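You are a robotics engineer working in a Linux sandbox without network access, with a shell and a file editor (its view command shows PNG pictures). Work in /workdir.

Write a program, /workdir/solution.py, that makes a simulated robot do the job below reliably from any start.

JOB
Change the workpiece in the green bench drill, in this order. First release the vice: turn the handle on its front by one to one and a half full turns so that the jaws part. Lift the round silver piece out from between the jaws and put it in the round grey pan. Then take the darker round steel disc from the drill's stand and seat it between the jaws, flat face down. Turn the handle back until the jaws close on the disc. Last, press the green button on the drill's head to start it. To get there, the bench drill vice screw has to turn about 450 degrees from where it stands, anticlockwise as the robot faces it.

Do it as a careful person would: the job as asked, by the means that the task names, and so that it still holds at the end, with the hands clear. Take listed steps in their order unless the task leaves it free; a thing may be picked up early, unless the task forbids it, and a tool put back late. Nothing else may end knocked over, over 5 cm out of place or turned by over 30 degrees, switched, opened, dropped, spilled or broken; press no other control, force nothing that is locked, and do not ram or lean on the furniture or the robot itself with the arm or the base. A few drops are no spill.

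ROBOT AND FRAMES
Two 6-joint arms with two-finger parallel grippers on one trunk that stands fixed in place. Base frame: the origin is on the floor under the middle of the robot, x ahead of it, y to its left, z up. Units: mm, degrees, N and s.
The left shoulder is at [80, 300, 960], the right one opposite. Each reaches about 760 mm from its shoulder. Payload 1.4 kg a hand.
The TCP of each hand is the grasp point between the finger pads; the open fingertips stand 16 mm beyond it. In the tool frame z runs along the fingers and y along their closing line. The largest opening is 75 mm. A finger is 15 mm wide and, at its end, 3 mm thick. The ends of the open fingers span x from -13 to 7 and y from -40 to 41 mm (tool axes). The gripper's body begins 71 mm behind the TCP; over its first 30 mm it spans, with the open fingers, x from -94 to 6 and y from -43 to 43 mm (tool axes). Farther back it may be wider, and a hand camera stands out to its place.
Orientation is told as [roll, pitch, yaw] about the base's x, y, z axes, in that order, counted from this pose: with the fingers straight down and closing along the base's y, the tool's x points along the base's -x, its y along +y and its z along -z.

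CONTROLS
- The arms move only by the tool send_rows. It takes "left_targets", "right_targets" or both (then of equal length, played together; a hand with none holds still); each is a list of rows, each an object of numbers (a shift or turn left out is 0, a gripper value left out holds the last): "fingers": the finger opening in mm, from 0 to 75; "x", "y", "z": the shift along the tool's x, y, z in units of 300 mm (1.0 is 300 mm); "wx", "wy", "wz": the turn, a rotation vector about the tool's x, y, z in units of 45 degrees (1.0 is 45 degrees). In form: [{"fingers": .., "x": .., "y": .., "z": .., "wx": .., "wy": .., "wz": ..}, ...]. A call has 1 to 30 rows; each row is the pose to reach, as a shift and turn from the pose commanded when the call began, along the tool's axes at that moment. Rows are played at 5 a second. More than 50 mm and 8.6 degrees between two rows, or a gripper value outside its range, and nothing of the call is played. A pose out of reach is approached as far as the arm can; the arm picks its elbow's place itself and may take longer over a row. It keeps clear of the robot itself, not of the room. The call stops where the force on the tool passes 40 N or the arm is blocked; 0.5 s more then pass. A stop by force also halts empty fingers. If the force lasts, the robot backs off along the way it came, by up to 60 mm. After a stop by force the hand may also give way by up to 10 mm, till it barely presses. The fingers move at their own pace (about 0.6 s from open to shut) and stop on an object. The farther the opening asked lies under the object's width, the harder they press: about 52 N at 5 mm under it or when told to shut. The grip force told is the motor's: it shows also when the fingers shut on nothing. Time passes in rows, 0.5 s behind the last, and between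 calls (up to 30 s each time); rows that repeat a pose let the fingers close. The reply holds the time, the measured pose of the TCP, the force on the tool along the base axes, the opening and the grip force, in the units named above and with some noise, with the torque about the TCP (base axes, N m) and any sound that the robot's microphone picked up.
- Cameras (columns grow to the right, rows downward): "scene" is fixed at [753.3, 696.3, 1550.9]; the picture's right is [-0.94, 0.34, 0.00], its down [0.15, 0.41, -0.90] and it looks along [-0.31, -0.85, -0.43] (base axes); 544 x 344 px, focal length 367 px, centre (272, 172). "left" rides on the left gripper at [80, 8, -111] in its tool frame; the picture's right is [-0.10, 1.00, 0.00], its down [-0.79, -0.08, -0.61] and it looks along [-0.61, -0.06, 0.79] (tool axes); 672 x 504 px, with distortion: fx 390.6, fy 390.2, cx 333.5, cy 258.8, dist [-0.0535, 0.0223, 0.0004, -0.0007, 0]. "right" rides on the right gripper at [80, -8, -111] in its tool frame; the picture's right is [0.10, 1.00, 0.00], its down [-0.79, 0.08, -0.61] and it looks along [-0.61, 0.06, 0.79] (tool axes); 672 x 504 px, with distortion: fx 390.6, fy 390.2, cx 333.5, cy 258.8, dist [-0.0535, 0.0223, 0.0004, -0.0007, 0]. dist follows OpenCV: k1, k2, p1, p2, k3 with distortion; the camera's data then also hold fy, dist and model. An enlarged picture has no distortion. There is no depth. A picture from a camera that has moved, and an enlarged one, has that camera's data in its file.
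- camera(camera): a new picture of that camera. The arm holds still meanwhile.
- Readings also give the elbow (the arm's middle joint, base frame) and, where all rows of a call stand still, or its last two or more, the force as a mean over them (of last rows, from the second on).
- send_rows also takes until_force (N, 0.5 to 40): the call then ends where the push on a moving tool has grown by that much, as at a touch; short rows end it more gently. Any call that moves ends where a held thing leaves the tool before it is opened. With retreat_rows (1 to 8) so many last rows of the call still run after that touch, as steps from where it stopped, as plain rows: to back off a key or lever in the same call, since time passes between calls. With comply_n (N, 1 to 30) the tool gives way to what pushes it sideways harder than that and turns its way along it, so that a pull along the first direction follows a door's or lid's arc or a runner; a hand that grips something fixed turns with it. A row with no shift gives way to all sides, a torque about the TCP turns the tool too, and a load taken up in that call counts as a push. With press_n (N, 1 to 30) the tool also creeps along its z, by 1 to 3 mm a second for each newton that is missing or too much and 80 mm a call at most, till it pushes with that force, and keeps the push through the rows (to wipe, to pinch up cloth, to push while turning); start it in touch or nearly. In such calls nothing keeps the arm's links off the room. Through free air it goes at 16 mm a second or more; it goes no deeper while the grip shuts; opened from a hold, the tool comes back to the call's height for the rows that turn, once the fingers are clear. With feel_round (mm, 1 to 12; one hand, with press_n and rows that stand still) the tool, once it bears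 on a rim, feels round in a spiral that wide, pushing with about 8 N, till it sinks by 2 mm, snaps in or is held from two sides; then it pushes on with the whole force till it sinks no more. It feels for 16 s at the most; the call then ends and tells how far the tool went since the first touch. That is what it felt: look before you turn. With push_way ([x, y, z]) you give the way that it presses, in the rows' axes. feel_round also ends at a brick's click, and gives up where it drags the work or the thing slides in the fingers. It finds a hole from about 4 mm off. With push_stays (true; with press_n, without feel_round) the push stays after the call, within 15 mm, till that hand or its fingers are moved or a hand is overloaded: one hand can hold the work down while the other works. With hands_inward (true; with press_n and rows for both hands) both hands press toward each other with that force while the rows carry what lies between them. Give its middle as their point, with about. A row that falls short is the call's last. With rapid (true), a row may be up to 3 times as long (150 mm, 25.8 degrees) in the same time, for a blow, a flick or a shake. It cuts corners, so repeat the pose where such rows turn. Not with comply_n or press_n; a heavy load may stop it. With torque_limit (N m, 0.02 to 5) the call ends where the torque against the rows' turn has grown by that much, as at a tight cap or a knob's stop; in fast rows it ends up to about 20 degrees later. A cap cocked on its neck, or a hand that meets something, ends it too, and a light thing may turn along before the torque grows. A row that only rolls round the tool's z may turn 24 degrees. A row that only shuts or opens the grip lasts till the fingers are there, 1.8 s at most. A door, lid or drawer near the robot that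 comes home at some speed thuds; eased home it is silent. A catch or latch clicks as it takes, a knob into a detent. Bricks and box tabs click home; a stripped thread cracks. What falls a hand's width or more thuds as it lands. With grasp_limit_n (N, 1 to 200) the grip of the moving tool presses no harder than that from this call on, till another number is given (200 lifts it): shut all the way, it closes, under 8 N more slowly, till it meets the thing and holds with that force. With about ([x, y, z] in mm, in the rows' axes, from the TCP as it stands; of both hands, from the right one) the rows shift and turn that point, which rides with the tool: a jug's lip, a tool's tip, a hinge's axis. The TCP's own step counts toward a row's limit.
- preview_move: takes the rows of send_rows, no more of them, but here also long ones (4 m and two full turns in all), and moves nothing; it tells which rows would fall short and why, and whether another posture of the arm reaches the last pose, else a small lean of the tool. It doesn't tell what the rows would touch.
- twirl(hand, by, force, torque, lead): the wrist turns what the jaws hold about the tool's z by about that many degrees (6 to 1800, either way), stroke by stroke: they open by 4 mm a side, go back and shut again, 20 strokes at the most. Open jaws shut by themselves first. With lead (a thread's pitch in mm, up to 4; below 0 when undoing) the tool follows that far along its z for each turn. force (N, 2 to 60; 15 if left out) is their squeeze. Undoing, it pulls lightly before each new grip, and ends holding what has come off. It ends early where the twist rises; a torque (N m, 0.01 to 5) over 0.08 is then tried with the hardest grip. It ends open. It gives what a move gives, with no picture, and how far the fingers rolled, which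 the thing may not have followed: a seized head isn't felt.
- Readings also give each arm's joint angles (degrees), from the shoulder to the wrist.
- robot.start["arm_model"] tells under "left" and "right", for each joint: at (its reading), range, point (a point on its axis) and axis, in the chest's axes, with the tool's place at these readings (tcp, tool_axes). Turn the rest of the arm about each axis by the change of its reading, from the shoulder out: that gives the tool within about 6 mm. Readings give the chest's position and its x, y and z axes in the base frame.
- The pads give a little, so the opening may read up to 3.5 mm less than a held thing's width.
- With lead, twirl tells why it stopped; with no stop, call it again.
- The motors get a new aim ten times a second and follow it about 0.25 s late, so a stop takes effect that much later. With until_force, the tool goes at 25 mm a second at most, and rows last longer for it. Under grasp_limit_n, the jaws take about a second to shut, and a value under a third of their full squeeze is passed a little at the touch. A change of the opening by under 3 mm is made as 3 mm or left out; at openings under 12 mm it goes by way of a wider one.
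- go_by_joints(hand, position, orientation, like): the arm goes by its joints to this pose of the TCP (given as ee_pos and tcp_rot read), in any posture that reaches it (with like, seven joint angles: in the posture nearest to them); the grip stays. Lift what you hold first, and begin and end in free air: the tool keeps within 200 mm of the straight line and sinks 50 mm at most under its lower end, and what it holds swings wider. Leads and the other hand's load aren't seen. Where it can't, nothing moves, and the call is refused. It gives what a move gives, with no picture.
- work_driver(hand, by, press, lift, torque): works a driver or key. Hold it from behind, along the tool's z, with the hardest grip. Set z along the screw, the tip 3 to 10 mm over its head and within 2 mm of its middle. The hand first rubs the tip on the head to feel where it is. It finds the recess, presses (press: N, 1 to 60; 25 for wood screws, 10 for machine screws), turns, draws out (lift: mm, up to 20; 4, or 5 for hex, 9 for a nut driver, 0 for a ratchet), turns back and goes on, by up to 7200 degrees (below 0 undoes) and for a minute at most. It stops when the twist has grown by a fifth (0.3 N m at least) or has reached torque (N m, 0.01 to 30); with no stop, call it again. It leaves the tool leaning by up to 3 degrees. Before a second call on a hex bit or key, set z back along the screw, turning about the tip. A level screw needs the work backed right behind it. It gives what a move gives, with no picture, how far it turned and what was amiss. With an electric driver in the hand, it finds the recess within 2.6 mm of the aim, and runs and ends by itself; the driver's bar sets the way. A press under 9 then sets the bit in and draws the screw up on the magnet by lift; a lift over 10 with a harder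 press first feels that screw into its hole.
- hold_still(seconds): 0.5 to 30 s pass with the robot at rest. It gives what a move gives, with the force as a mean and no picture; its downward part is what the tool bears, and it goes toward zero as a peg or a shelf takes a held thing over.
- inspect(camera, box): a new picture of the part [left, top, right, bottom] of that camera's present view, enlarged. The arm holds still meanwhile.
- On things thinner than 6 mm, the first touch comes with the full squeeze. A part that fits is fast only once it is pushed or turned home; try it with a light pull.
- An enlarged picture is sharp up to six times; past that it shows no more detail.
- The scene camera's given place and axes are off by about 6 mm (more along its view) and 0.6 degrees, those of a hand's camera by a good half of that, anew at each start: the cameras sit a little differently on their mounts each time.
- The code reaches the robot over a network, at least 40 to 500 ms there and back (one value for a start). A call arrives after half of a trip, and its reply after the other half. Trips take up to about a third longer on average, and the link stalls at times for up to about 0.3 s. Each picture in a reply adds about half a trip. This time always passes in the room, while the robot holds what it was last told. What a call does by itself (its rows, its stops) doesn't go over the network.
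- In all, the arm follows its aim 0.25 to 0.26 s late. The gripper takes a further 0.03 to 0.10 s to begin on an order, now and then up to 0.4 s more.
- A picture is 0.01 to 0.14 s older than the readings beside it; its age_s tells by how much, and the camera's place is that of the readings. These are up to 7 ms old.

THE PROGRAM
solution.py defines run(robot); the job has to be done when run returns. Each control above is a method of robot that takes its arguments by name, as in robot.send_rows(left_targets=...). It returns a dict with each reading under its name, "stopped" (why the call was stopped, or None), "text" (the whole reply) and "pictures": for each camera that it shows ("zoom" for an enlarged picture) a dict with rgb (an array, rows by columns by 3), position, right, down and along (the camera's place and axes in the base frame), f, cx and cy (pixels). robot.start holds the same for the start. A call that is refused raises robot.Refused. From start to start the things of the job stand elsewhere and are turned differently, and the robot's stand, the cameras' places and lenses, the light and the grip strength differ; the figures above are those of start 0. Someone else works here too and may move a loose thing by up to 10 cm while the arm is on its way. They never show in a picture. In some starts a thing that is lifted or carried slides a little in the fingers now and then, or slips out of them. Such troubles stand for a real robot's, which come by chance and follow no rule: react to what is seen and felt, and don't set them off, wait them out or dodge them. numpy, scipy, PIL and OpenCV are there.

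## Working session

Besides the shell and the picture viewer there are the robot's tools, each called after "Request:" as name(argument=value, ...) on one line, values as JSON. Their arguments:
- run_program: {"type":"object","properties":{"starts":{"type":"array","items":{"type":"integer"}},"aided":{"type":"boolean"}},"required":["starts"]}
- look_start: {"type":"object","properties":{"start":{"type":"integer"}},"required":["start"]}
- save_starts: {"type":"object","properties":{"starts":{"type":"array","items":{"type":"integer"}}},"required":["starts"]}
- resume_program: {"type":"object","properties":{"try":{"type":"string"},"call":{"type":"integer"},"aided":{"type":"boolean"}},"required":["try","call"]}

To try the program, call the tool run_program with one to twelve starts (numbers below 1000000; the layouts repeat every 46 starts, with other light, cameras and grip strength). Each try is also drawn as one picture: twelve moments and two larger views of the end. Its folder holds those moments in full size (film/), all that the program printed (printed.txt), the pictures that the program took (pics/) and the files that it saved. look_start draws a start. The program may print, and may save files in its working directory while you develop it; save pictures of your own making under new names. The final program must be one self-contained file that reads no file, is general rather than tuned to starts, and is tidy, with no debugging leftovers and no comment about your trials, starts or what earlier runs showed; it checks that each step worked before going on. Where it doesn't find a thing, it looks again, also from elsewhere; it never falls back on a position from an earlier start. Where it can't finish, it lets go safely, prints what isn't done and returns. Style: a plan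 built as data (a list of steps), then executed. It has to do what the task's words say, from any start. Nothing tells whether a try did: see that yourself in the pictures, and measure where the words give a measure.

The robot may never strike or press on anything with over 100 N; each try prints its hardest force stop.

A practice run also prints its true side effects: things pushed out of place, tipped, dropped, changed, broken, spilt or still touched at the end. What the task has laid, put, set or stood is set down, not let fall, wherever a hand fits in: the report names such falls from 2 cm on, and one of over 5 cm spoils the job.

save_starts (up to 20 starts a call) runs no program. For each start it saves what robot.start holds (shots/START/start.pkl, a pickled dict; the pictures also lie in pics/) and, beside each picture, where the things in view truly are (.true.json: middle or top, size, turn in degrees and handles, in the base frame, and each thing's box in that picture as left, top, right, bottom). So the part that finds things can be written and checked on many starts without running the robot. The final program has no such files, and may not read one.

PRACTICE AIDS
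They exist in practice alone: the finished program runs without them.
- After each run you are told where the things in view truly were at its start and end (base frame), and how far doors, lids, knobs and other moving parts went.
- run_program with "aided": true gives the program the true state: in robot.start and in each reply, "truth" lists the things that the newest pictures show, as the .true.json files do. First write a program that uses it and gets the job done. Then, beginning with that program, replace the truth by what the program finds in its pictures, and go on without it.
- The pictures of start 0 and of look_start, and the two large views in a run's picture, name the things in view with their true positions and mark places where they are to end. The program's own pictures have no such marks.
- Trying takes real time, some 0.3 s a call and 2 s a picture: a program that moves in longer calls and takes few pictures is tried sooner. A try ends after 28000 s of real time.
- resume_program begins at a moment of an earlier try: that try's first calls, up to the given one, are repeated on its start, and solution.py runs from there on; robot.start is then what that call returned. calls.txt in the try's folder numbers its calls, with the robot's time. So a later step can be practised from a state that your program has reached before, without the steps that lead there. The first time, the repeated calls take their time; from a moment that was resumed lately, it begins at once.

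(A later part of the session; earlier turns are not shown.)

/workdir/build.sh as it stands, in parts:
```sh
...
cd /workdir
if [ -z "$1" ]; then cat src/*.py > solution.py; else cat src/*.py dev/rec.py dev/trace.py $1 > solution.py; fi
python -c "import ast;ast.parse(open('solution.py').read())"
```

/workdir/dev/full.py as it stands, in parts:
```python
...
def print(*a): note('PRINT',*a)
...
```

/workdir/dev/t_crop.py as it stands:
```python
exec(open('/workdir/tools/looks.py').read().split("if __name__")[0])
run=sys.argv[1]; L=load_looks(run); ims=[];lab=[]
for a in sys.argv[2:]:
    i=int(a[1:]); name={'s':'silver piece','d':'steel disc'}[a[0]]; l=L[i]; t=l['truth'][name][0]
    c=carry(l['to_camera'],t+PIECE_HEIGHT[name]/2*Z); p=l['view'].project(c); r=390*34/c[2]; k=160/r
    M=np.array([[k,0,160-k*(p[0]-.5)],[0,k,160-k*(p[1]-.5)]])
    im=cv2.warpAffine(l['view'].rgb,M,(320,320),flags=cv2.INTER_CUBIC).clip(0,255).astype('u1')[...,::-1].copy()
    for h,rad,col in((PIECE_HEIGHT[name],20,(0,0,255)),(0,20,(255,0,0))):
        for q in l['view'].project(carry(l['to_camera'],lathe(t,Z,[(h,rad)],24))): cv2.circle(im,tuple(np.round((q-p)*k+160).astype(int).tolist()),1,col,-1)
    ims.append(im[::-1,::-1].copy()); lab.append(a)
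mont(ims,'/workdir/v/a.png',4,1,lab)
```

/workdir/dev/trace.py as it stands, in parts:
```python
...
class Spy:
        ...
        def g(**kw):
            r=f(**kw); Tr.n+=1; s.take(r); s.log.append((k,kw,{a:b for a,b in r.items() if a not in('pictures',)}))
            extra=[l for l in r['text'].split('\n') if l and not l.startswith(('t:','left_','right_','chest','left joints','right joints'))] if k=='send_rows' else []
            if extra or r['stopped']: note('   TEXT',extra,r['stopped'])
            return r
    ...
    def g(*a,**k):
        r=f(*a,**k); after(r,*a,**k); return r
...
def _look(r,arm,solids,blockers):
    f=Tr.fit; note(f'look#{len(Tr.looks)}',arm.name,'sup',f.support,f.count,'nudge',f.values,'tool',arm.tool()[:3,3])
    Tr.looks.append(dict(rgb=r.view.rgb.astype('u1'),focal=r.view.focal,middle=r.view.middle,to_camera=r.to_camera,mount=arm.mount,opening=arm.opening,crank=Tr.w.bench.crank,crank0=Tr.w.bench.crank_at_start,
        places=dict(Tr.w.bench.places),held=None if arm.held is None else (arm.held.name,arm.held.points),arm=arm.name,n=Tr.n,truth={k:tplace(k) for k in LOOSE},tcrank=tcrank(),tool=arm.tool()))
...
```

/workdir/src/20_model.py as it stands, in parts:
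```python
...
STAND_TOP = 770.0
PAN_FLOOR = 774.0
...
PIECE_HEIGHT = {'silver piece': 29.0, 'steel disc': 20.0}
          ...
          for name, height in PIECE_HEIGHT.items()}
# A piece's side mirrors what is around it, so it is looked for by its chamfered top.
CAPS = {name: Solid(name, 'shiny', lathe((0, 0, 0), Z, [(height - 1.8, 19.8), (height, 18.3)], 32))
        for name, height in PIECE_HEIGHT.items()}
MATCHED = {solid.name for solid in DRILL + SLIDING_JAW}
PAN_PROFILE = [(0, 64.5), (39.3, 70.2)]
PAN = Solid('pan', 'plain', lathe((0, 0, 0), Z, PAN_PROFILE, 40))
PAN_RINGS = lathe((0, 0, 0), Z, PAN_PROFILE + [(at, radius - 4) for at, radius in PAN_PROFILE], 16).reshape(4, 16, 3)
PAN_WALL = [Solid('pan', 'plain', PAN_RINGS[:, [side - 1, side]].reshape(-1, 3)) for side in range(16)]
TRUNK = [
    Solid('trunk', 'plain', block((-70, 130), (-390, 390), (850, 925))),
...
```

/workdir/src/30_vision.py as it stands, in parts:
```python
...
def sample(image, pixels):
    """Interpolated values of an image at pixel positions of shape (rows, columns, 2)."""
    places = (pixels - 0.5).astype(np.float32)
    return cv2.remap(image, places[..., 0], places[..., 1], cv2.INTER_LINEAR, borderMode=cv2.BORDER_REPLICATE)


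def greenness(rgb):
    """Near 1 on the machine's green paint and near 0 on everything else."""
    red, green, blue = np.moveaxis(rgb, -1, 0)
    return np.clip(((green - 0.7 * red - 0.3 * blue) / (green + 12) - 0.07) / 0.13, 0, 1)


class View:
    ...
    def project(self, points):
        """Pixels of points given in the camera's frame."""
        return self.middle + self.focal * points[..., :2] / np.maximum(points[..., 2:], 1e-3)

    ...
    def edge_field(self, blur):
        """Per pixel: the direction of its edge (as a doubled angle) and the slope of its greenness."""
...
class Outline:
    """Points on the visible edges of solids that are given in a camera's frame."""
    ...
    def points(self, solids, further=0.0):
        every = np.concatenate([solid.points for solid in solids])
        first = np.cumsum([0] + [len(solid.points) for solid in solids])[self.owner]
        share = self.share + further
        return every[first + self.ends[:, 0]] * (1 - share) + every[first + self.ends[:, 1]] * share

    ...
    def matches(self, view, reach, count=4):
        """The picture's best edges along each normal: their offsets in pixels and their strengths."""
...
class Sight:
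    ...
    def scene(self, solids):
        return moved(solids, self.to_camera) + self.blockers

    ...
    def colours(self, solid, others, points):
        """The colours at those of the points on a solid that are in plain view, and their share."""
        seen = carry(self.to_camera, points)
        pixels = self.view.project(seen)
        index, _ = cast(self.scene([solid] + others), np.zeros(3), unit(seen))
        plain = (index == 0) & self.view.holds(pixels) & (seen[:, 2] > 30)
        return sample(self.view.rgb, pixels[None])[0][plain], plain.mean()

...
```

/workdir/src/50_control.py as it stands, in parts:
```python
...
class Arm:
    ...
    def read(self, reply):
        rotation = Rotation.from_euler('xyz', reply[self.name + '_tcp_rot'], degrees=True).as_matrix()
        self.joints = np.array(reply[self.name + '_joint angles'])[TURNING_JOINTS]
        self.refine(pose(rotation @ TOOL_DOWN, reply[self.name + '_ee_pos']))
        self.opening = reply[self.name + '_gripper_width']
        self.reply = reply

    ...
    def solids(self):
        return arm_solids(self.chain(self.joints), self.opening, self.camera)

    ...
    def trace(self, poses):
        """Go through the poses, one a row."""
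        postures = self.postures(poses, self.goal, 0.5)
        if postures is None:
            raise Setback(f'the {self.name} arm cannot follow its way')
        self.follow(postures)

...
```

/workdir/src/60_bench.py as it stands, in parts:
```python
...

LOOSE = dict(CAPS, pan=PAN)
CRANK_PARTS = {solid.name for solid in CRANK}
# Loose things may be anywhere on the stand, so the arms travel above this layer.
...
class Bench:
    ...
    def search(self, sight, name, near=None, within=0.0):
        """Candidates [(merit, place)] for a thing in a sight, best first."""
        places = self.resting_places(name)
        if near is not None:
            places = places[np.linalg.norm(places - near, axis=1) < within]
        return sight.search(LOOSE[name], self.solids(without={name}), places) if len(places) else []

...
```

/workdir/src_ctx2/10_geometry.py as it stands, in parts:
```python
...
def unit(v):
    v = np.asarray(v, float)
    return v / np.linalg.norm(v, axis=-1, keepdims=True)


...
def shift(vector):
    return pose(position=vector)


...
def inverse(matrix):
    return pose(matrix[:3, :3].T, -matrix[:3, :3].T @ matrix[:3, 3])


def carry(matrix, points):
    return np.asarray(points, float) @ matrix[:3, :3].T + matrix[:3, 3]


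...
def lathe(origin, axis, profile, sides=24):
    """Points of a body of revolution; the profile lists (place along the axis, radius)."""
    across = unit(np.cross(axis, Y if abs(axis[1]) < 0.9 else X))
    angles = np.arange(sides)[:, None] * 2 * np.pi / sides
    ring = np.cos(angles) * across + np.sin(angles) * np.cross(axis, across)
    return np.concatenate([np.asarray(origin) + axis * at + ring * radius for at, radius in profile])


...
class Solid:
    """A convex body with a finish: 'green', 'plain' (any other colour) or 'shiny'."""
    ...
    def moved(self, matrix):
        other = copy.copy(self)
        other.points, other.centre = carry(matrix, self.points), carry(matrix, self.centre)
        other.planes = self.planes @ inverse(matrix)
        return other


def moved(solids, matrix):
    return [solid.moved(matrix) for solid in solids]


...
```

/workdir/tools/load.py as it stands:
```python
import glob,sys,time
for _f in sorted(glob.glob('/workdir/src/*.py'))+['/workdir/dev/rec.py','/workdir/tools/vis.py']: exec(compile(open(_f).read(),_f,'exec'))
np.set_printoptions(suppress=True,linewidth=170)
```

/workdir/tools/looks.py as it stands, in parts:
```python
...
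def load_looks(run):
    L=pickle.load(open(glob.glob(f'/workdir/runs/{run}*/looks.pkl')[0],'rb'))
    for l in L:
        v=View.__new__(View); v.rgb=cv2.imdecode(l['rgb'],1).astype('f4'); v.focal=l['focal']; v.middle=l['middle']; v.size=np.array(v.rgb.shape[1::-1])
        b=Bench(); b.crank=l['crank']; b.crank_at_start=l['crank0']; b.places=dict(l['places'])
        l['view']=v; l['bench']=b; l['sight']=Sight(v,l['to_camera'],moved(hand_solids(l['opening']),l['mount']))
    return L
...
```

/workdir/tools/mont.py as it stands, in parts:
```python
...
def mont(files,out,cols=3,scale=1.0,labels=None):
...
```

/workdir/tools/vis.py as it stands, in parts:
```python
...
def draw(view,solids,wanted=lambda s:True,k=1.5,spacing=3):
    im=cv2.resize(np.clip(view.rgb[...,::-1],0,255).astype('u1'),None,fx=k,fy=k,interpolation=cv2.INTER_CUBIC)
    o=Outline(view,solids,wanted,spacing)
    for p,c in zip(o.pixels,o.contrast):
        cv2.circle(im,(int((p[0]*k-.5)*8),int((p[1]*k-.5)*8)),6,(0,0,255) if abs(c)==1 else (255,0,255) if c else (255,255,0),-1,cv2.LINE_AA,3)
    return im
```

```bash
cd /workdir; grep -v '  follow' runs/015_start0/trace.txt | cut -c1-190 | awk -F'[][]' '$2>=55' | head -120
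```

```text
[55] look#8 left sup 0.42 420 nudge [-0.5 -1.4 -0.5  0.1 -0.1 -0.1] tool [-311.8   64.9  922.7]
[55] crank 456.36 true 456.8 (0.37, 68, array([ 0.9, -0.2,  0.3,  0.1]))
[55] PRINT done: release the vice
[55] choose right [17.3 40.6 47.1 48.  86.7  0.5]
[58] look#9 right sup 0.43 594 nudge [ 3.7  0.6  3.2  0.1  0.  -0.2] tool [-106.6  -83.1 1029.3]
[58] search silver piece [(0.65, [-3.5, -0.7, 910.0]), (0.62, [-3.3, -0.3, 910.0]), (0.35, [-1.0, -5.1, 910.0])] true (array([ -2.2,  -0.5, 910. ]), 0)
[58] choose right ndarray tuple
[59] fingers 58.0 -> 58.0 tool [-106.3  -82.9 1030.9] F [-4.5 -3.7 -2.6]
[61] look#10 right sup 0.38 483 nudge [-2.7 -0.7 -1.7 -0.4 -0.2 -0.2] tool [-55.8 -48.  969.4]
[62] settle True [0.8 0.9 1.1]
[64] look#11 right sup 0.31 514 nudge [3.8 1.2 0.6 0.1 0.  0.2] tool [ -3.7  -7.6 974.4]
[65] settle True [ 0.5 -0.1  3.8]
[66] settle True [-0.9 -1.3 -2.8]
[68] fingers 0.0 -> 38.9 tool [ -5.8  -4.8 938.2] F [-2.3 -1.   1.8]
[70] settle True [ 0.7  0.9 -1.6]
[72] look#12 right sup 0.36 504 nudge [-3.1  0.  -0.7 -0.1 -0.1 -0. ] tool [-58.  -47.7 975. ]
[72] in hand 0.28 77 [ 2.2 -0.1  1.7  0.  -2.1 -0.2]
[72] choose right [-120.8    0.   928. ] tuple
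[74] look#13 right sup 0.44 543 nudge [1.9 0.2 1.9 0.2 0.3 0.1] tool [-171.2  -54.2  986.1]
[74] in hand 0.37 77 [ 1.  -0.  -0.4  0.   2.6 -0.2]
[75] settle True [-0.3 -0.6  5.4]
[77] look#14 right sup 0.44 463 nudge [ 0.7 -0.8  0.1 -0.  -0.2 -0.1] tool [-124.8   -3.8  967.6]
[77] in hand 0.41 78 [-0.4  0.   0.4 -0.  -0.3  0.1]
[78] settle True [ 0.5  0.1 -2.8]
[81] fingers 58.0 -> 57.7 tool [-124.4   -3.1  955.6] F [-0.4 -0.3  2.5]
[82] choose right [28.3 17.7 77.6 40.5 94.6  8.3]
[84] look#15 right sup 0.44 516 nudge [-0.2 -0.1 -0.4  0.2  0.   0. ] tool [-224.9  -78.5 1048.9]
[84] search silver piece [(0.74, [-120.5, 1.1, 928.0]), (0.74, [-120.7, 0.3, 928.0]), (0.74, [-120.7, 0.8, 928.0])] true (array([-119.6,    0.4,  928. ]), 0)
[84] choose right [22.7 24.4 80.4 60.9 89.3  4.9]
[86] look#16 right sup 0.46 182 nudge [-0.5 -0.9  0.2  0.1 -0.1  0.1] tool [-267.1 -161.4  951.3]
[86] search pan [(0.49, [-210.7, -126.3, 770.0]), (0.15, [-200.9, -120.5, 770.0]), (0.15, [-204.5, -115.2, 770.0])] true (array([-210.7, -126.4,  770. ]), 0)
[86] choose right ndarray tuple
[88] look#17 right sup 0.44 532 nudge [ 0.2  2.2  0.3  0.1  0.1 -0. ] tool [-154.9  -35.7 1015.5]
[88] search silver piece [(0.7, [-120.9, 0.3, 928.0]), (0.7, [-120.9, 0.3, 928.0]), (0.7, [-120.9, 0.4, 928.0])] true (array([-119.6,    0.4,  928. ]), 0)
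[88] settle True [ 1.3 -0.7  0.2]
[90] look#18 right sup 0.38 611 nudge [-0.   0.8 -1.1  0.   0.1 -0. ] tool [-122.2   -1.8  969.5]
[90] settle True [ 0.8  0.1 -0.7]
[91] settle True [ 0.3  1.  -2.6]
[92] fingers 0.0 -> 38.9 tool [-122.6   -0.9  960.2] F [2.1 4.1 1.3]
[93] settle True [-0.3 -0.9  1.4]
[95] look#19 right sup 0.44 558 nudge [-0.2  0.4  0.3 -0.1 -0.1  0. ] tool [-154.   -32.7 1012.8]
[95] in hand 0.48 71 [-1.7 -0.1  1.2 -0.1  0.1  0.1]
[95] choose right [-210.7 -126.3  774. ] tuple
[97] look#20 right sup 0.3 251 nudge [ 0.5 -1.4 -1.  -0.   0.1 -0.3] tool [-260.9 -122.7  864.4]
[97] in hand 0.41 70 [ 0.   0.1 -0.2  0.1  0.7 -0.1]
[97] search pan [(0.3, [-209.6, -124.8, 770.0]), (0.3, [-209.6, -124.8, 770.0]), (0.29, [-209.6, -124.8, 770.0])] true (array([-210.7, -126.4,  770. ]), 0)
[97] settle True [0.5 2.4 3.4]
[99] look#21 right sup 0.29 214 nudge [-0.3 -1.   1.2 -0.  -0.2  0.1] tool [-213.1 -125.   854.3]
[99] in hand 0.47 70 [ 0.2 -0.   0.2  0.  -1.2 -0. ]
[100] settle True [ 0.5 -1.8 -1.2]
[103] fingers 58.0 -> 57.7 tool [-211.  -124.8  803.2] F [-0.9  0.3  2.6]
[104] choose right [ 31.9   9.2 109.2  36.5 104.   30.8]
[106] look#22 right sup 0.38 351 nudge [-0.3  0.1  0.5 -0.  -0.1  0.1] tool [-308.7 -152.2  927. ]
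[106] search silver piece [(0.4, [-206.6, -124.8, 774.0]), (0.11, [-198.8, -128.9, 774.0]), (0.11, [-217.9, -113.0, 774.0])] true (array([-206.9, -125. ,  774. ]), 0)
[106] search silver piece [(0.4, [-206.6, -124.8, 774.0]), (0.23, [-68.5, 191.9, 770.0]), (0.19, [-68.2, 211.7, 770.0])] true (array([-206.9, -125. ,  774. ]), 0)
[108] search silver piece [(0.16, [-100.9, -278.1, 770.0]), (0.16, [-126.5, -288.4, 770.0]), (0.14, [-76.7, -269.9, 770.0])] true (array([-206.9, -125. ,  774. ]), 0)
[108] choose right [-0.6 28.6 76.9 60.7 88.6  1.9]
[110] look#23 right sup 0.44 201 nudge [ 0.5 -0.4  0.4 -0.   0.1 -0. ] tool [-167.5 -293.9  942.1]
[110] search silver piece [(0.0, [-91.8, -287.1, 770.0]), (0.0, [-87.5, -273.6, 770.0]), (0.0, [-115.1, -283.7, 770.0])] true (array([-206.9, -125. ,  774. ]), 0)
[110] search silver piece [(0.26, [-207.2, -125.0, 774.0]), (0.22, [-95.6, -27.8, 928.0]), (0.0, [-74.0, -86.3, 829.0])] true (array([-206.9, -125. ,  774. ]), 0)
[110] choose right [ -4.2  23.1  84.8  59.4  82.7 -21. ]
[112] look#24 right sup 0.41 143 nudge [-0.   0.3  0.9 -0.1  0.1 -0. ] tool [-182.5 -326.7  942.1]
[112] search silver piece [(0.0, [-120.3, -298.6, 770.0]), (0.0, [-132.2, -301.4, 770.0]), (0.0, [-110.1, -293.5, 770.0])] true (array([-206.9, -125. ,  774. ]), 0)
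[112] search silver piece [(0.3, [-207.0, -125.0, 774.0]), (0.27, [-140.4, 35.1, 770.0]), (0.16, [-251.5, 106.0, 770.0])] true (array([-206.9, -125. ,  774. ]), 0)
[112] choose right [ 35.9  36.9  63.7  66.5  82.6 -21. ]
[114] look#25 right sup 0.55 117 nudge [ 1.  -0.2 -1.1 -0.1 -0.   0.1] tool [-308.7  -64.   942.6]
[114] search silver piece [(0.0, [-301.9, 5.8, 770.0]), (0.0, [-279.1, 4.0, 770.0]), (0.0, [-287.9, -7.1, 770.0])] true (array([-206.9, -125. ,  774. ]), 0)
[114] search silver piece [(0.34, [-153.2, 4.0, 928.0]), (0.28, [-141.4, 16.5, 928.0]), (0.28, [-162.4, 4.2, 928.0])] true (array([-206.9, -125. ,  774. ]), 0)
[114] choose left [19.9 43.  52.9 67.5 88.7 -1.4]
[117] look#26 left sup 0.43 196 nudge [-1.5  1.8  1.  -0.2 -0.4  0.2] tool [-280.2  127.5  941.6]
[117] search silver piece [(0.0, [-224.7, 146.1, 770.0]), (0.0, [-233.7, 137.5, 770.0]), (0.0, [-206.9, 132.5, 770.0])] true (array([-206.9, -125. ,  774. ]), 0)
[117] search silver piece [(0.35, [-207.4, -124.7, 774.0]), (0.35, [-72.0, -248.9, 770.0]), (0.27, [-57.4, -244.3, 770.0])] true (array([-206.9, -125. ,  774. ]), 0)
[117] choose right [ 18.   15.7  94.3  59.6  78.6 -38.6]
[120] look#27 right sup 0.42 199 nudge [ 0.1  0.1  0.8 -0.1  0.2 -0. ] tool [-278.9 -216.   942.9]
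[120] search silver piece [(0.02, [-253.1, -137.1, 774.0]), (0.01, [-246.8, -151.6, 774.0])] true (array([-206.9, -125. ,  774. ]), 0)
[120] search silver piece [(0.25, [9.1, -80.5, 829.0]), (0.24, [-312.6, 97.9, 770.0]), (0.24, [-206.8, -125.0, 774.0])] true (array([-206.9, -125. ,  774. ]), 0)
[120] choose left [13.4 44.5 71.3 17.6 84.  -6.3]
[123] look#28 left sup 0.33 315 nudge [-0.1  0.3  0.3 -0.2 -0.1 -0.2] tool [-165.2  185.6  895.5]
[123] search silver piece [(0.02, [-48.2, 187.7, 770.0]), (0.01, [-36.7, 190.2, 770.0]), (0.01, [-46.0, 200.1, 770.0])] true (array([-206.9, -125. ,  774. ]), 0)
[123] search silver piece [(0.0, [-92.7, 89.6, 829.0]), (0.0, [-91.5, 79.0, 829.0]), (0.0, [-35.6, 102.8, 829.0])] true (array([-206.9, -125. ,  774. ]), 0)
[123] choose right [  1.2  28.9  84.4  39.1  79.2 -14.1]
[126] look#29 right sup 0.44 360 nudge [ 0.1 -1.7  1.3 -0.3  0.1 -0.1] tool [-124.5 -250.2  922.4]
[126] search silver piece [(0.0, [-35.0, -187.1, 770.0]), (0.0, [-45.6, -195.1, 770.0]), (0.0, [-52.4, -184.9, 770.0])] true (array([-206.9, -125. ,  774. ]), 0)
[126] search silver piece [(0.33, [-178.9, 134.7, 770.0]), (0.27, [-207.6, -124.9, 774.0]), (0.26, [-181.2, 123.1, 770.0])] true (array([-206.9, -125. ,  774. ]), 0)
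[126] choose right [ 13.1  32.7  60.   46.1  69.7 -17.4]
[128] look#30 right sup 0.41 674 nudge [-0.5  2.1 -2.2  0.2 -0.2 -0. ] tool [-131.8 -108.5 1026. ]
[128] search silver piece [] true (array([-206.9, -125. ,  774. ]), 0)
[128] search silver piece [(0.4, [-172.7, 43.4, 928.0]), (0.21, [-7.2, -1.4, 910.0]), (0.14, [-5.1, -13.6, 910.0])] true (array([-206.9, -125. ,  774. ]), 0)
[128] PRINT setback: the silver piece is nowhere to be seen
[131] search silver piece [(0.15, [-126.0, -287.5, 770.0]), (0.15, [-99.7, -277.5, 770.0]), (0.14, [-62.7, -261.3, 770.0])] true (array([-206.9, -125. ,  774. ]), 0)
[131] choose right [-0.5 22.3 85.9 57.7 88.4  1.7]
[133] look#31 right sup 0.42 172 nudge [-0.6 -0.3  0.5  0.1 -0.2  0.1] tool [-190.3 -300.6  943.2]
[133] search silver piece [(0.0, [-137.0, -292.1, 770.0]), (0.0, [-121.3, -288.1, 770.0]), (0.0, [-110.8, -281.9, 770.0])] true (array([-206.9, -125. ,  774. ]), 0)
[133] search silver piece [(0.38, [-143.1, -44.3, 928.0]), (0.24, [-206.9, -125.2, 774.0]), (0.09, [-160.5, 59.4, 770.0])] true (array([-206.9, -125. ,  774. ]), 0)
[133] choose right [-0.5 29.  76.4 60.6 88.5  1.9]
[135] look#32 right sup 0.44 210 nudge [-0.1 -0.6  0.3  0.1  0.   0. ] tool [-164.  -293.   943.6]
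[135] search silver piece [(0.0, [-88.1, -274.5, 770.0]), (0.0, [-99.6, -279.3, 770.0]), (0.0, [-100.5, -262.2, 770.0])] true (array([-206.9, -125. ,  774. ]), 0)
[135] search silver piece [(0.26, [-96.2, -24.9, 928.0]), (0.25, [-207.0, -125.3, 774.0]), (0.0, [-85.8, -81.6, 829.0])] true (array([-206.9, -125. ,  774. ]), 0)
[135] choose right [38.8 35.3 66.4 64.1 88.4  1.2]
[137] look#33 right sup 0.46 138 nudge [ 1.1  1.1 -0.9 -0.1  0.  -0. ] tool [-332.1  -55.1  943.3]
[137] search silver piece [(0.0, [-285.6, -14.1, 770.0]), (0.0, [-293.9, -5.7, 770.0]), (0.0, [-274.8, 5.8, 770.0])] true (array([-206.9, -125. ,  774. ]), 0)
[137] search silver piece [(0.27, [-207.3, -124.9, 774.0]), (0.22, [-353.8, 105.0, 770.0])] true (array([-206.9, -125. ,  774. ]), 0)
[137] choose left [ 13.2  22.2  92.4  36.4  75.3 -25.3]
[140] look#34 left sup 0.35 312 nudge [-0.7 -0.6 -0.7  0.1 -0.1 -0.1] tool [-310.6  159.3  925.2]
[140] search silver piece [(0.0, [-222.9, 115.1, 770.0]), (0.0, [-209.7, 140.8, 770.0]), (0.0, [-211.4, 122.7, 770.0])] true (array([-206.9, -125. ,  774. ]), 0)
[140] search silver piece [(0.44, [-206.2, -123.2, 774.0]), (0.4, [-162.6, -255.2, 770.0]), (0.39, [-174.2, -259.8, 770.0])] true (array([-206.9, -125. ,  774. ]), 0)
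[140] choose right [ 20.8  33.3  77.6  55.8  83.8 -16.3]
[143] look#35 right sup 0.39 157 nudge [ 0.4  0.1  0.6 -0.1  0.1 -0.1] tool [-229.6 -151.   907.4]
[143] search silver piece [(0.3, [-207.4, -126.1, 774.0]), (0.09, [-204.7, -112.2, 774.0]), (0.09, [-192.4, -122.0, 774.0])] true (array([-206.9, -125. ,  774. ]), 0)
[143] choose right [ 26.2  31.3  70.5  79.   88.5 -71.6]
[145] look#36 right sup 0.43 159 nudge [-0.2 -1.3 -0.2 -0.1  0.   0.2] tool [-253.4 -178.8  957. ]
[145] search silver piece [(0.09, [-247.9, -138.2, 774.0]), (0.08, [-246.3, -148.6, 774.0])] true (array([-206.9, -125. ,  774. ]), 0)
[145] search silver piece [(0.32, [-340.3, 97.1, 770.0]), (0.3, [-384.4, 80.1, 770.0]), (0.29, [-358.3, 90.2, 770.0])] true (array([-206.9, -125. ,  774. ]), 0)
[145] choose left [  5.7  52.4  56.2  30.3  64.9 -27.4]
[148] look#37 left sup 0.35 276 nudge [ 1.5  0.9 -0.1 -0.2 -0.1  0.2] tool [-158.   230.1  898.2]
[148] search silver piece [(0.0, [-48.0, 199.9, 770.0]), (0.0, [-37.2, 181.7, 770.0]), (0.0, [-25.5, 186.0, 770.0])] true (array([-206.9, -125. ,  774. ]), 0)
[148] search silver piece [(0.0, [-89.0, 91.4, 829.0]), (0.0, [-88.0, 110.6, 829.0]), (0.0, [-82.9, 88.2, 829.0])] true (array([-206.9, -125. ,  774. ]), 0)
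[148] choose right [  1.1  28.9  84.5  38.9  79.2 -14.1]
[151] look#38 right sup 0.43 367 nudge [ 0.3 -1.2  1.1 -0.2  0.1 -0.2] tool [-124.8 -250.6  922.2]
[151] search silver piece [(0.0, [-52.5, -185.2, 770.0]), (0.0, [-37.6, -189.0, 770.0]), (0.0, [-30.4, -198.5, 770.0])] true (array([-206.9, -125. ,  774. ]), 0)
```

```bash
cd /workdir && grep -E 'PRINT|TEXT|fingers|in hand|settle False|search pan' runs/015_start8/trace.txt | cut -c1-170 | awk -F'[][]' '$2>=55' | head -32; tail -1 runs/015_start8/trace.txt; tail -1 runs/015_start0/trace.txt; python dev/t_crop.py 015_start0 s22 s23 s24 s26 s27 s29 s34 s35
```

```text
[58] fingers 58.0 -> 58.0 tool [ -73.4  108.2 1036.8] F [ 1.1 -1.2  2.1]
[67] fingers 0.0 -> 39.0 tool [ -3.3   5.  937.3] F [ 5.1 -4.2  1.7]
[70] in hand 0.26 82 [ 3.5  0.1  0.7 -0.   3.6  0.1]
[72] in hand 0.36 81 [-0.  -0.  -0.5 -0.   2.7  0.3]
[75] in hand 0.43 79 [-1.4  0.   0.9  0.  -3.3  0. ]
[82] fingers 58.0 -> 58.0 tool [-117.5    3.9  958.4] F [ 0.5 -0.6  0.2]
[88] search pan [(0.47, [-222.5, -93.0, 770.0]), (0.14, [-211.3, -92.4, 770.0]), (0.09, [-230.6, -97.2, 770.0])] true (array([-221.3,  -93. ,  770. ]), 0)
[89] fingers 58.0 -> 58.1 tool [-292.3  -78.3  956.2] F [-0.2  0.6  0.7]
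[101] fingers 0.0 -> 38.8 tool [-121.5   -0.9  964.2] F [-6.6 -0.8  0.4]
[104] in hand 0.44 77 [ 0.4  0.2 -0.7 -0.1  0.1  0.1]
[106] in hand 0.38 77 [-0.5 -0.1  0.1  0.1  1.1 -0.1]
[106] search pan [(0.2, [-222.3, -92.3, 770.0]), (0.2, [-222.3, -92.4, 770.0]), (0.19, [-222.2, -92.3, 770.0])] true (array([-221.3,  -93. ,  770. ]), 0)
[106] PRINT setback: the pan is no longer where it was
[109] search pan [(0.37, [-222.3, -93.4, 770.0]), (0.19, [-221.3, -90.1, 770.0]), (0.15, [-213.5, -86.5, 770.0])] true (array([-221.3,  -93. ,  770. ]), 0)
[109] search pan [(0.37, [-222.3, -93.4, 770.0]), (0.17, [-216.6, -80.7, 770.0]), (0.15, [-213.5, -86.5, 770.0])] true (array([-221.3,  -93. ,  770. ]), 0)
[111] search pan [(0.53, [-220.8, -88.4, 770.0]), (0.29, [-214.3, -66.9, 770.0]), (0.15, [-219.8, -102.8, 770.0])] true (array([-221.3,  -93. ,  770. ]), 0)
[113] search pan [(0.32, [-222.2, -93.3, 770.0]), (0.24, [-220.1, -91.8, 770.0]), (0.16, [-221.4, -91.1, 770.0])] true (array([-221.3,  -93. ,  770. ]), 0)
[113] search pan [(0.32, [-222.2, -93.3, 770.0]), (0.12, [-196.2, -72.7, 770.0]), (0.12, [-196.2, -81.6, 770.0])] true (array([-221.3,  -93. ,  770. ]), 0)
[115] search pan [(0.08, [-218.8, -86.0, 770.0]), (0.06, [-206.9, -80.5, 770.0]), (0.04, [-218.7, -67.4, 770.0])] true (array([-221.3,  -93. ,  770. ]), 0)
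[115] search pan [(0.36, [-221.8, -93.6, 770.0]), (0.22, [-219.9, -91.8, 770.0]), (0.08, [-197.2, -76.4, 770.0])] true (array([-221.3,  -93. ,  770. ]), 0)
[117] search pan [(0.04, [-283.5, 19.0, 770.0]), (0.04, [-274.7, 9.0, 770.0]), (0.02, [-296.9, 11.9, 770.0])] true (array([-221.3,  -93. ,  770. ]), 0)
[117] search pan [(0.47, [-222.8, -93.7, 770.0]), (0.1, [-206.7, -86.4, 770.0]), (0.08, [-236.3, -102.3, 770.0])] true (array([-221.3,  -93. ,  770. ]), 0)
[119] search pan [(0.43, [-222.4, -93.8, 770.0]), (0.14, [-218.7, -83.1, 770.0]), (0.11, [-210.8, -92.2, 770.0])] true (array([-221.3,  -93. ,  770. ]), 0)
[120] in hand 0.4 77 [ 0.  -0.1 -0.2  0.   0.5 -0.1]
[122] in hand 0.4 77 [ 0.1  0.  -0.1  0.  -0.4 -0. ]
[122] search pan [(0.16, [-219.8, -89.8, 770.0]), (0.16, [-219.8, -89.8, 770.0]), (0.15, [-219.9, -89.8, 770.0])] true (array([-221.3,  -93. ,  770. ]), 0)
[122] PRINT setback: the pan is no longer where it was
[125] search pan [(0.38, [-221.9, -93.4, 770.0]), (0.18, [-221.2, -90.1, 770.0]), (0.15, [-213.4, -85.8, 770.0])] true (array([-221.3,  -93. ,  770. ]), 0)
[125] search pan [(0.38, [-221.9, -93.4, 770.0]), (0.15, [-216.5, -79.9, 770.0]), (0.15, [-213.4, -85.9, 770.0])] true (array([-221.3,  -93. ,  770. ]), 0)
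[127] search pan [(0.53, [-220.8, -88.4, 770.0]), (0.52, [-221.1, -88.3, 770.0]), (0.29, [-214.3, -66.8, 770.0])] true (array([-221.3,  -93. ,  770. ]), 0)
[129] search pan [(0.32, [-221.3, -93.0, 770.0]), (0.23, [-219.1, -91.5, 770.0]), (0.12, [-221.2, -90.3, 770.0])] true (array([-221.3,  -93. ,  770. ]), 0)
[129] search pan [(0.32, [-221.3, -93.0, 770.0]), (0.12, [-195.6, -72.3, 770.0]), (0.11, [-195.7, -80.5, 770.0])] true (array([-221.3,  -93. ,  770. ]), 0)
[223] real time 1092.14 cpu 89.69
[286] real time 1006.85 cpu 131.52
```

View /workdir/v/a.png

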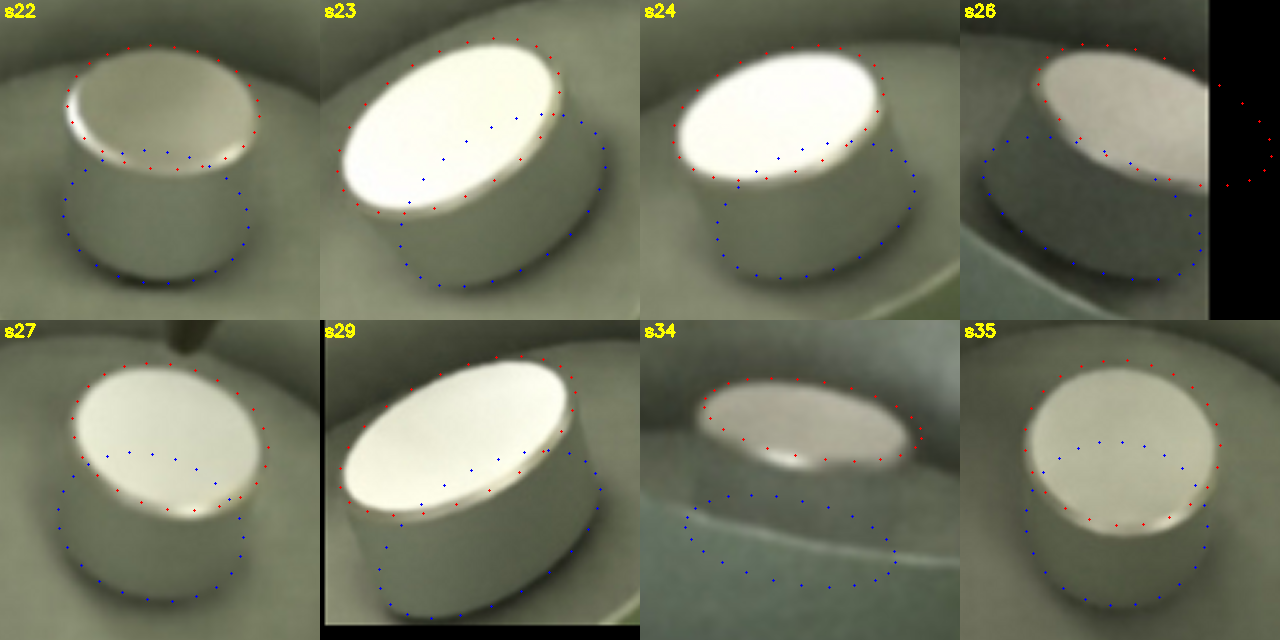

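```bash
cd /workdir && grep -E 'look#' runs/015_start8/trace.txt | awk -F'[][]' '$2>=88 && $2<=122' | cut -c1-40 | tr '\n' ' '; python - <<'EOF'
exec(open('/workdir/tools/looks.py').read().split("if __name__")[0])
L=load_looks('015_start8'); idx=[i for i,l in enumerate(L) if l['n'] in (88,106,109,113,115,122)]
ims=[]
for i in idx:
    l=L[i]; b=l['bench']; S=l['sight'].scene(b.solids({'pan'})+[PAN.moved(shift(l['truth']['pan'][0]))])
    if l['held']: S=S+[Solid(l['held'][0],'shiny',l['held'][1]).moved(l['mount'])]
    ims.append(draw(l['view'],S,lambda s:s.name=='pan',1.,8)[:330])
mont(ims,'/workdir/v/a.png',2,1,idx)
EOF
```

```text
[88] look#16 right sup 0.36 194 nudge [  [91] look#17 right sup 0.4 478 nudge [-0 [94] look#18 right sup 0.37 420 nudge [- [104] look#19 right sup 0.38 376 nudge [ [106] look#20 right sup 0.43 379 nudge [ [109] look#21 right sup 0.39 141 nudge [ [113] look#22 right sup 0.36 259 nudge [ [115] look#23 right sup 0.35 204 nudge [ [117] look#24 right sup 0.36 209 nudge [ [119] look#25 right sup 0.39 153 nudge [ [120] look#26 right sup 0.4 153 nudge [  [122] look#27 right sup 0.42 385 nudge [ 
```

View /workdir/v/a.png

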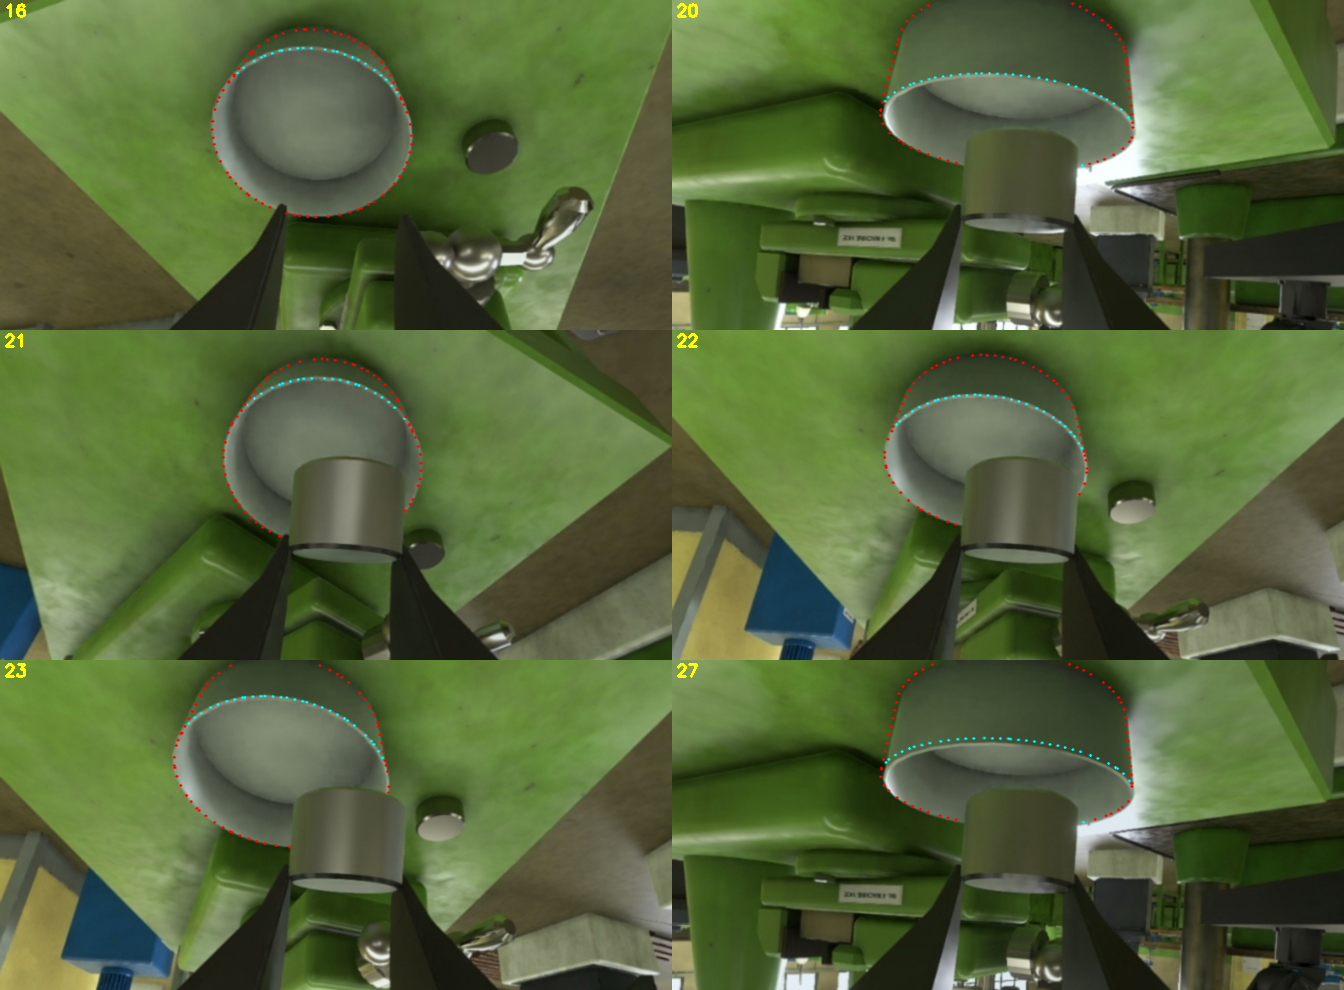

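```bash
cd /workdir && python - <<'EOF'
p='/workdir/src/20_model.py'; s=open(p).read()
old=s[s.index("# A piece's side mirrors"):s.index("MATCHED = ")]
s=s.replace(old,"")
old=s[s.index("PAN_PROFILE = "):s.index("TRUNK = [")]
s=s.replace(old,"""PAN_RINGS = lathe((0, 0, 0), Z, [(0, 64.5), (40, 70.2), (0, 60.5), (40, 66.2)], 16).reshape(4, 16, 3)
PAN = [Solid('pan', 'plain', PAN_RINGS[:, [side - 1, side]].reshape(-1, 3)) for side in range(16)] + [
    Solid('pan', 'plain', lathe((0, 0, 0), Z, [(0, 64), (PAN_FLOOR - STAND_TOP, 64)], 16))]
# The sides of the loose things take on the colours around them, so each is looked for by its top.
TOPS = {name: Solid(name, 'shiny', lathe((0, 0, 0), Z, [(height - 1.6, 19.6), (height, 18.2)], 32))
        for name, height in PIECE_HEIGHT.items()}
TOPS['pan'] = Solid('pan', 'shiny', lathe((0, 0, 0), Z, [(39, 70.1), (39.8, 69.6)], 48))
""")
open(p,'w').write(s)
import re
for p in ('src/60_bench.py','src/70_worker.py','dev/trace.py','tools/looks.py'):
    s=open(p).read()
    s=s.replace("LOOSE = dict(CAPS, pan=PAN)\n","").replace("LOOSE","TOPS").replace("PAN_WALL","PAN")
    open(p,'w').write(s)
EOF
cat > dev/t_feat.py <<'EOF'
exec(open('/workdir/tools/looks.py').read().split("if __name__")[0])
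rows=[]
for run in sys.argv[2:]:
    for i,l in enumerate(load_looks(run)):
        b=l['bench']; sg=l['sight']
        if l['held']: sg.blockers=sg.blockers+[Solid(l['held'][0],'shiny',l['held'][1]).moved(l['mount'])]
        for name in TOPS:
            if l['truth'].get(name) is None or (l['held'] and l['held'][0]==name): continue
            b.places={k:np.r_[v[0][:2],round(v[0][2])] for k,v in l['truth'].items() if v is not None and not(l['held'] and l['held'][0]==k)}
            t=b.places.pop(name); others=b.solids()
            for m,p in b.search(sg,name):
                S=sg.scene([TOPS[name].moved(shift(p))]+others); o=Outline(l['view'],S,lambda s:s is S[0],3); full=Outline(l['view'],S[:1],lambda s:True,3)
                if len(o.owner)<4: continue
                c=o.contrast.copy(); off,st=o.matches(l['view'],4); g=(st*np.exp(-.5*(off/1.5)**2)).max(1)
                o.contrast=0*c; off,st=o.matches(l['view'],4); e=(st*np.exp(-.5*(off/1.5)**2)).max(1)/.6
                f=l['view'].edge_field(1.0); fl=sample(f,o.pixels[None])[0]; a,d=o.normals.T; al=fl[:,0]*(a*a-d*d)+fl[:,1]*2*a*d
                top=lathe(TOPS[name].points[:,2].max()*Z,Z,[(0,s*TOPS[name].points[:,0].max()) for s in(.25,.55,.8)],16)
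                col,share=sg.colours(TOPS[name].moved(shift(p)),others,p+top)
                cc=carry(l['to_camera'],p+top); fi=sample(f,l['view'].project(cc)[None])[0]
                el=np.degrees(np.arcsin(unit(inverse(l['to_camera'])[:3,3]-p-top.mean(0))[2]))
                rows.append(dict(run=run,i=i,name=name,err=np.linalg.norm(p-t),m=m,g=g.mean(),e=e.mean(),al=al.mean(),n=len(e),vis=len(e)/max(1,len(full.owner)),green=greenness(col).mean(),share=share,el=el,rough=np.linalg.norm(fi[:,:2],axis=1).mean(),p=p,d=p-t,ee=e,aa=al,normals=o.normals))
pickle.dump(rows,open(sys.argv[1],'wb'))
EOF
export OMP_NUM_THREADS=1 OPENBLAS_NUM_THREADS=1; time (python dev/t_feat.py v/f1.pkl 015_start0 &  python dev/t_feat.py v/f2.pkl 015_start8 012; wait)
cat > dev/t_feat2.py <<'EOF'
import pickle,numpy as np,glob
np.set_printoptions(precision=2,suppress=True,linewidth=170)
R=sum([pickle.load(open(f,'rb')) for f in glob.glob('/workdir/v/f?.pkl')],[])
for kind in('piece','pan'):
    S=[r for r in R if (r['name']=='pan')==(kind=='pan')]
    T={}
    for r in S:
        if r['err']<6 and r['m']>T.get((r['run'],r['i'],r['name']),{'m':-1})['m']: T[r['run'],r['i'],r['name']]=r
    T=[r for r in T.values() if r['el']>18 and r['share']>.5]; F=[r for r in S if r['err']>20]
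    print(kind,len(T),len(F))
    for k,fn in dict(m=lambda r:r['m'],g=lambda r:r['g'],e=lambda r:r['e'],al=lambda r:r['al'],rough=lambda r:r['rough'],green=lambda r:r['green'],n=lambda r:r['n'],
        c1=lambda r:r['e']*(1-r['green'])*min(1,.35+r['share']),c2=lambda r:r['al']*(1-r['green'])*min(1,.35+r['share']),c3=lambda r:(r['al']-r['rough'])*(1-r['green'])*min(1,.35+r['share']),
        c4=lambda r:(r['e']-r['rough'])*(1-r['green'])*min(1,.35+r['share']),c5=lambda r:((r['e']+r['al'])/2-r['rough'])*(1-r['green'])*min(1,.35+r['share'])).items():
        print('  ',k,'true',np.percentile([fn(r) for r in T],[0,5,25,50,95]),'false',np.percentile([fn(r) for r in F],[5,50,90,99,100]))
    print('   err',np.percentile([r['err'] for r in T],[50,90,100]))
EOF
python dev/t_feat2.py
```

```text
piece 124 980
   m true [0.23 0.4  0.48 0.64 0.77] false [0.   0.2  0.37 0.53 0.6 ]
   g true [0.43 0.44 0.52 0.7  0.83] false [0.07 0.26 0.43 0.56 0.72]
   e true [0.64 0.69 0.75 0.8  0.9 ] false [0.18 0.41 0.63 0.78 0.91]
   al true [0.35 0.53 0.64 0.73 0.9 ] false [0.13 0.36 0.55 0.69 0.94]
   rough true [0.01 0.02 0.09 0.14 0.32] false [0.07 0.32 0.65 0.77 0.87]
   green true [0.  0.  0.  0.  0.1] false [0.   0.13 1.   1.   1.  ]
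   n true [19.   24.   36.   46.   63.85] false [14. 30. 48. 74. 94.]
   c1 true [0.33 0.64 0.73 0.77 0.89] false [0.   0.27 0.52 0.72 0.79]
   c2 true [0.32 0.49 0.6  0.7  0.9 ] false [0.   0.23 0.44 0.57 0.66]
   c3 true [-0.31  0.24  0.4   0.59  0.81] false [-0.27  0.    0.19  0.36  0.47]
   c4 true [-0.02  0.39  0.55  0.65  0.77] false [-0.16  0.03  0.23  0.35  0.45]
   c5 true [-0.17  0.3   0.47  0.63  0.78] false [-0.21  0.01  0.21  0.34  0.46]
   err [1.43 2.49 4.04]
pan 48 552
   m true [0.39 0.48 0.54 0.62 0.71] false [0.   0.07 0.23 0.32 0.39]
   g true [0.53 0.58 0.77 0.83 0.9 ] false [0.04 0.12 0.31 0.39 0.51]
   e true [0.54 0.66 0.8  0.85 0.91] false [0.11 0.27 0.41 0.56 0.74]
   al true [0.61 0.64 0.77 0.81 0.85] false [0.07 0.25 0.41 0.54 0.61]
   rough true [0.06 0.13 0.15 0.18 0.29] false [0.05 0.19 0.35 0.62 0.71]
   green true [0.08 0.09 0.15 0.21 0.26] false [0.   0.23 0.88 1.   1.  ]
   n true [ 78.    82.   113.75 144.   193.  ] false [ 38.  84. 134. 182. 204.]
   c1 true [0.47 0.55 0.58 0.65 0.75] false [0.   0.16 0.33 0.49 0.67]
   c2 true [0.48 0.54 0.56 0.62 0.72] false [0.   0.14 0.31 0.47 0.51]
   c3 true [0.21 0.33 0.44 0.46 0.55] false [-0.17  0.01  0.19  0.33  0.37]
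   c4 true [0.28 0.34 0.46 0.5  0.59] false [-0.1   0.02  0.19  0.26  0.28]
   c5 true [0.24 0.34 0.45 0.48 0.57] false [-0.13  0.02  0.19  0.29  0.32]
   err [1.01 1.91 2.51]
real	1m33.160s
user	2m39.599s
sys	0m1.101s
```

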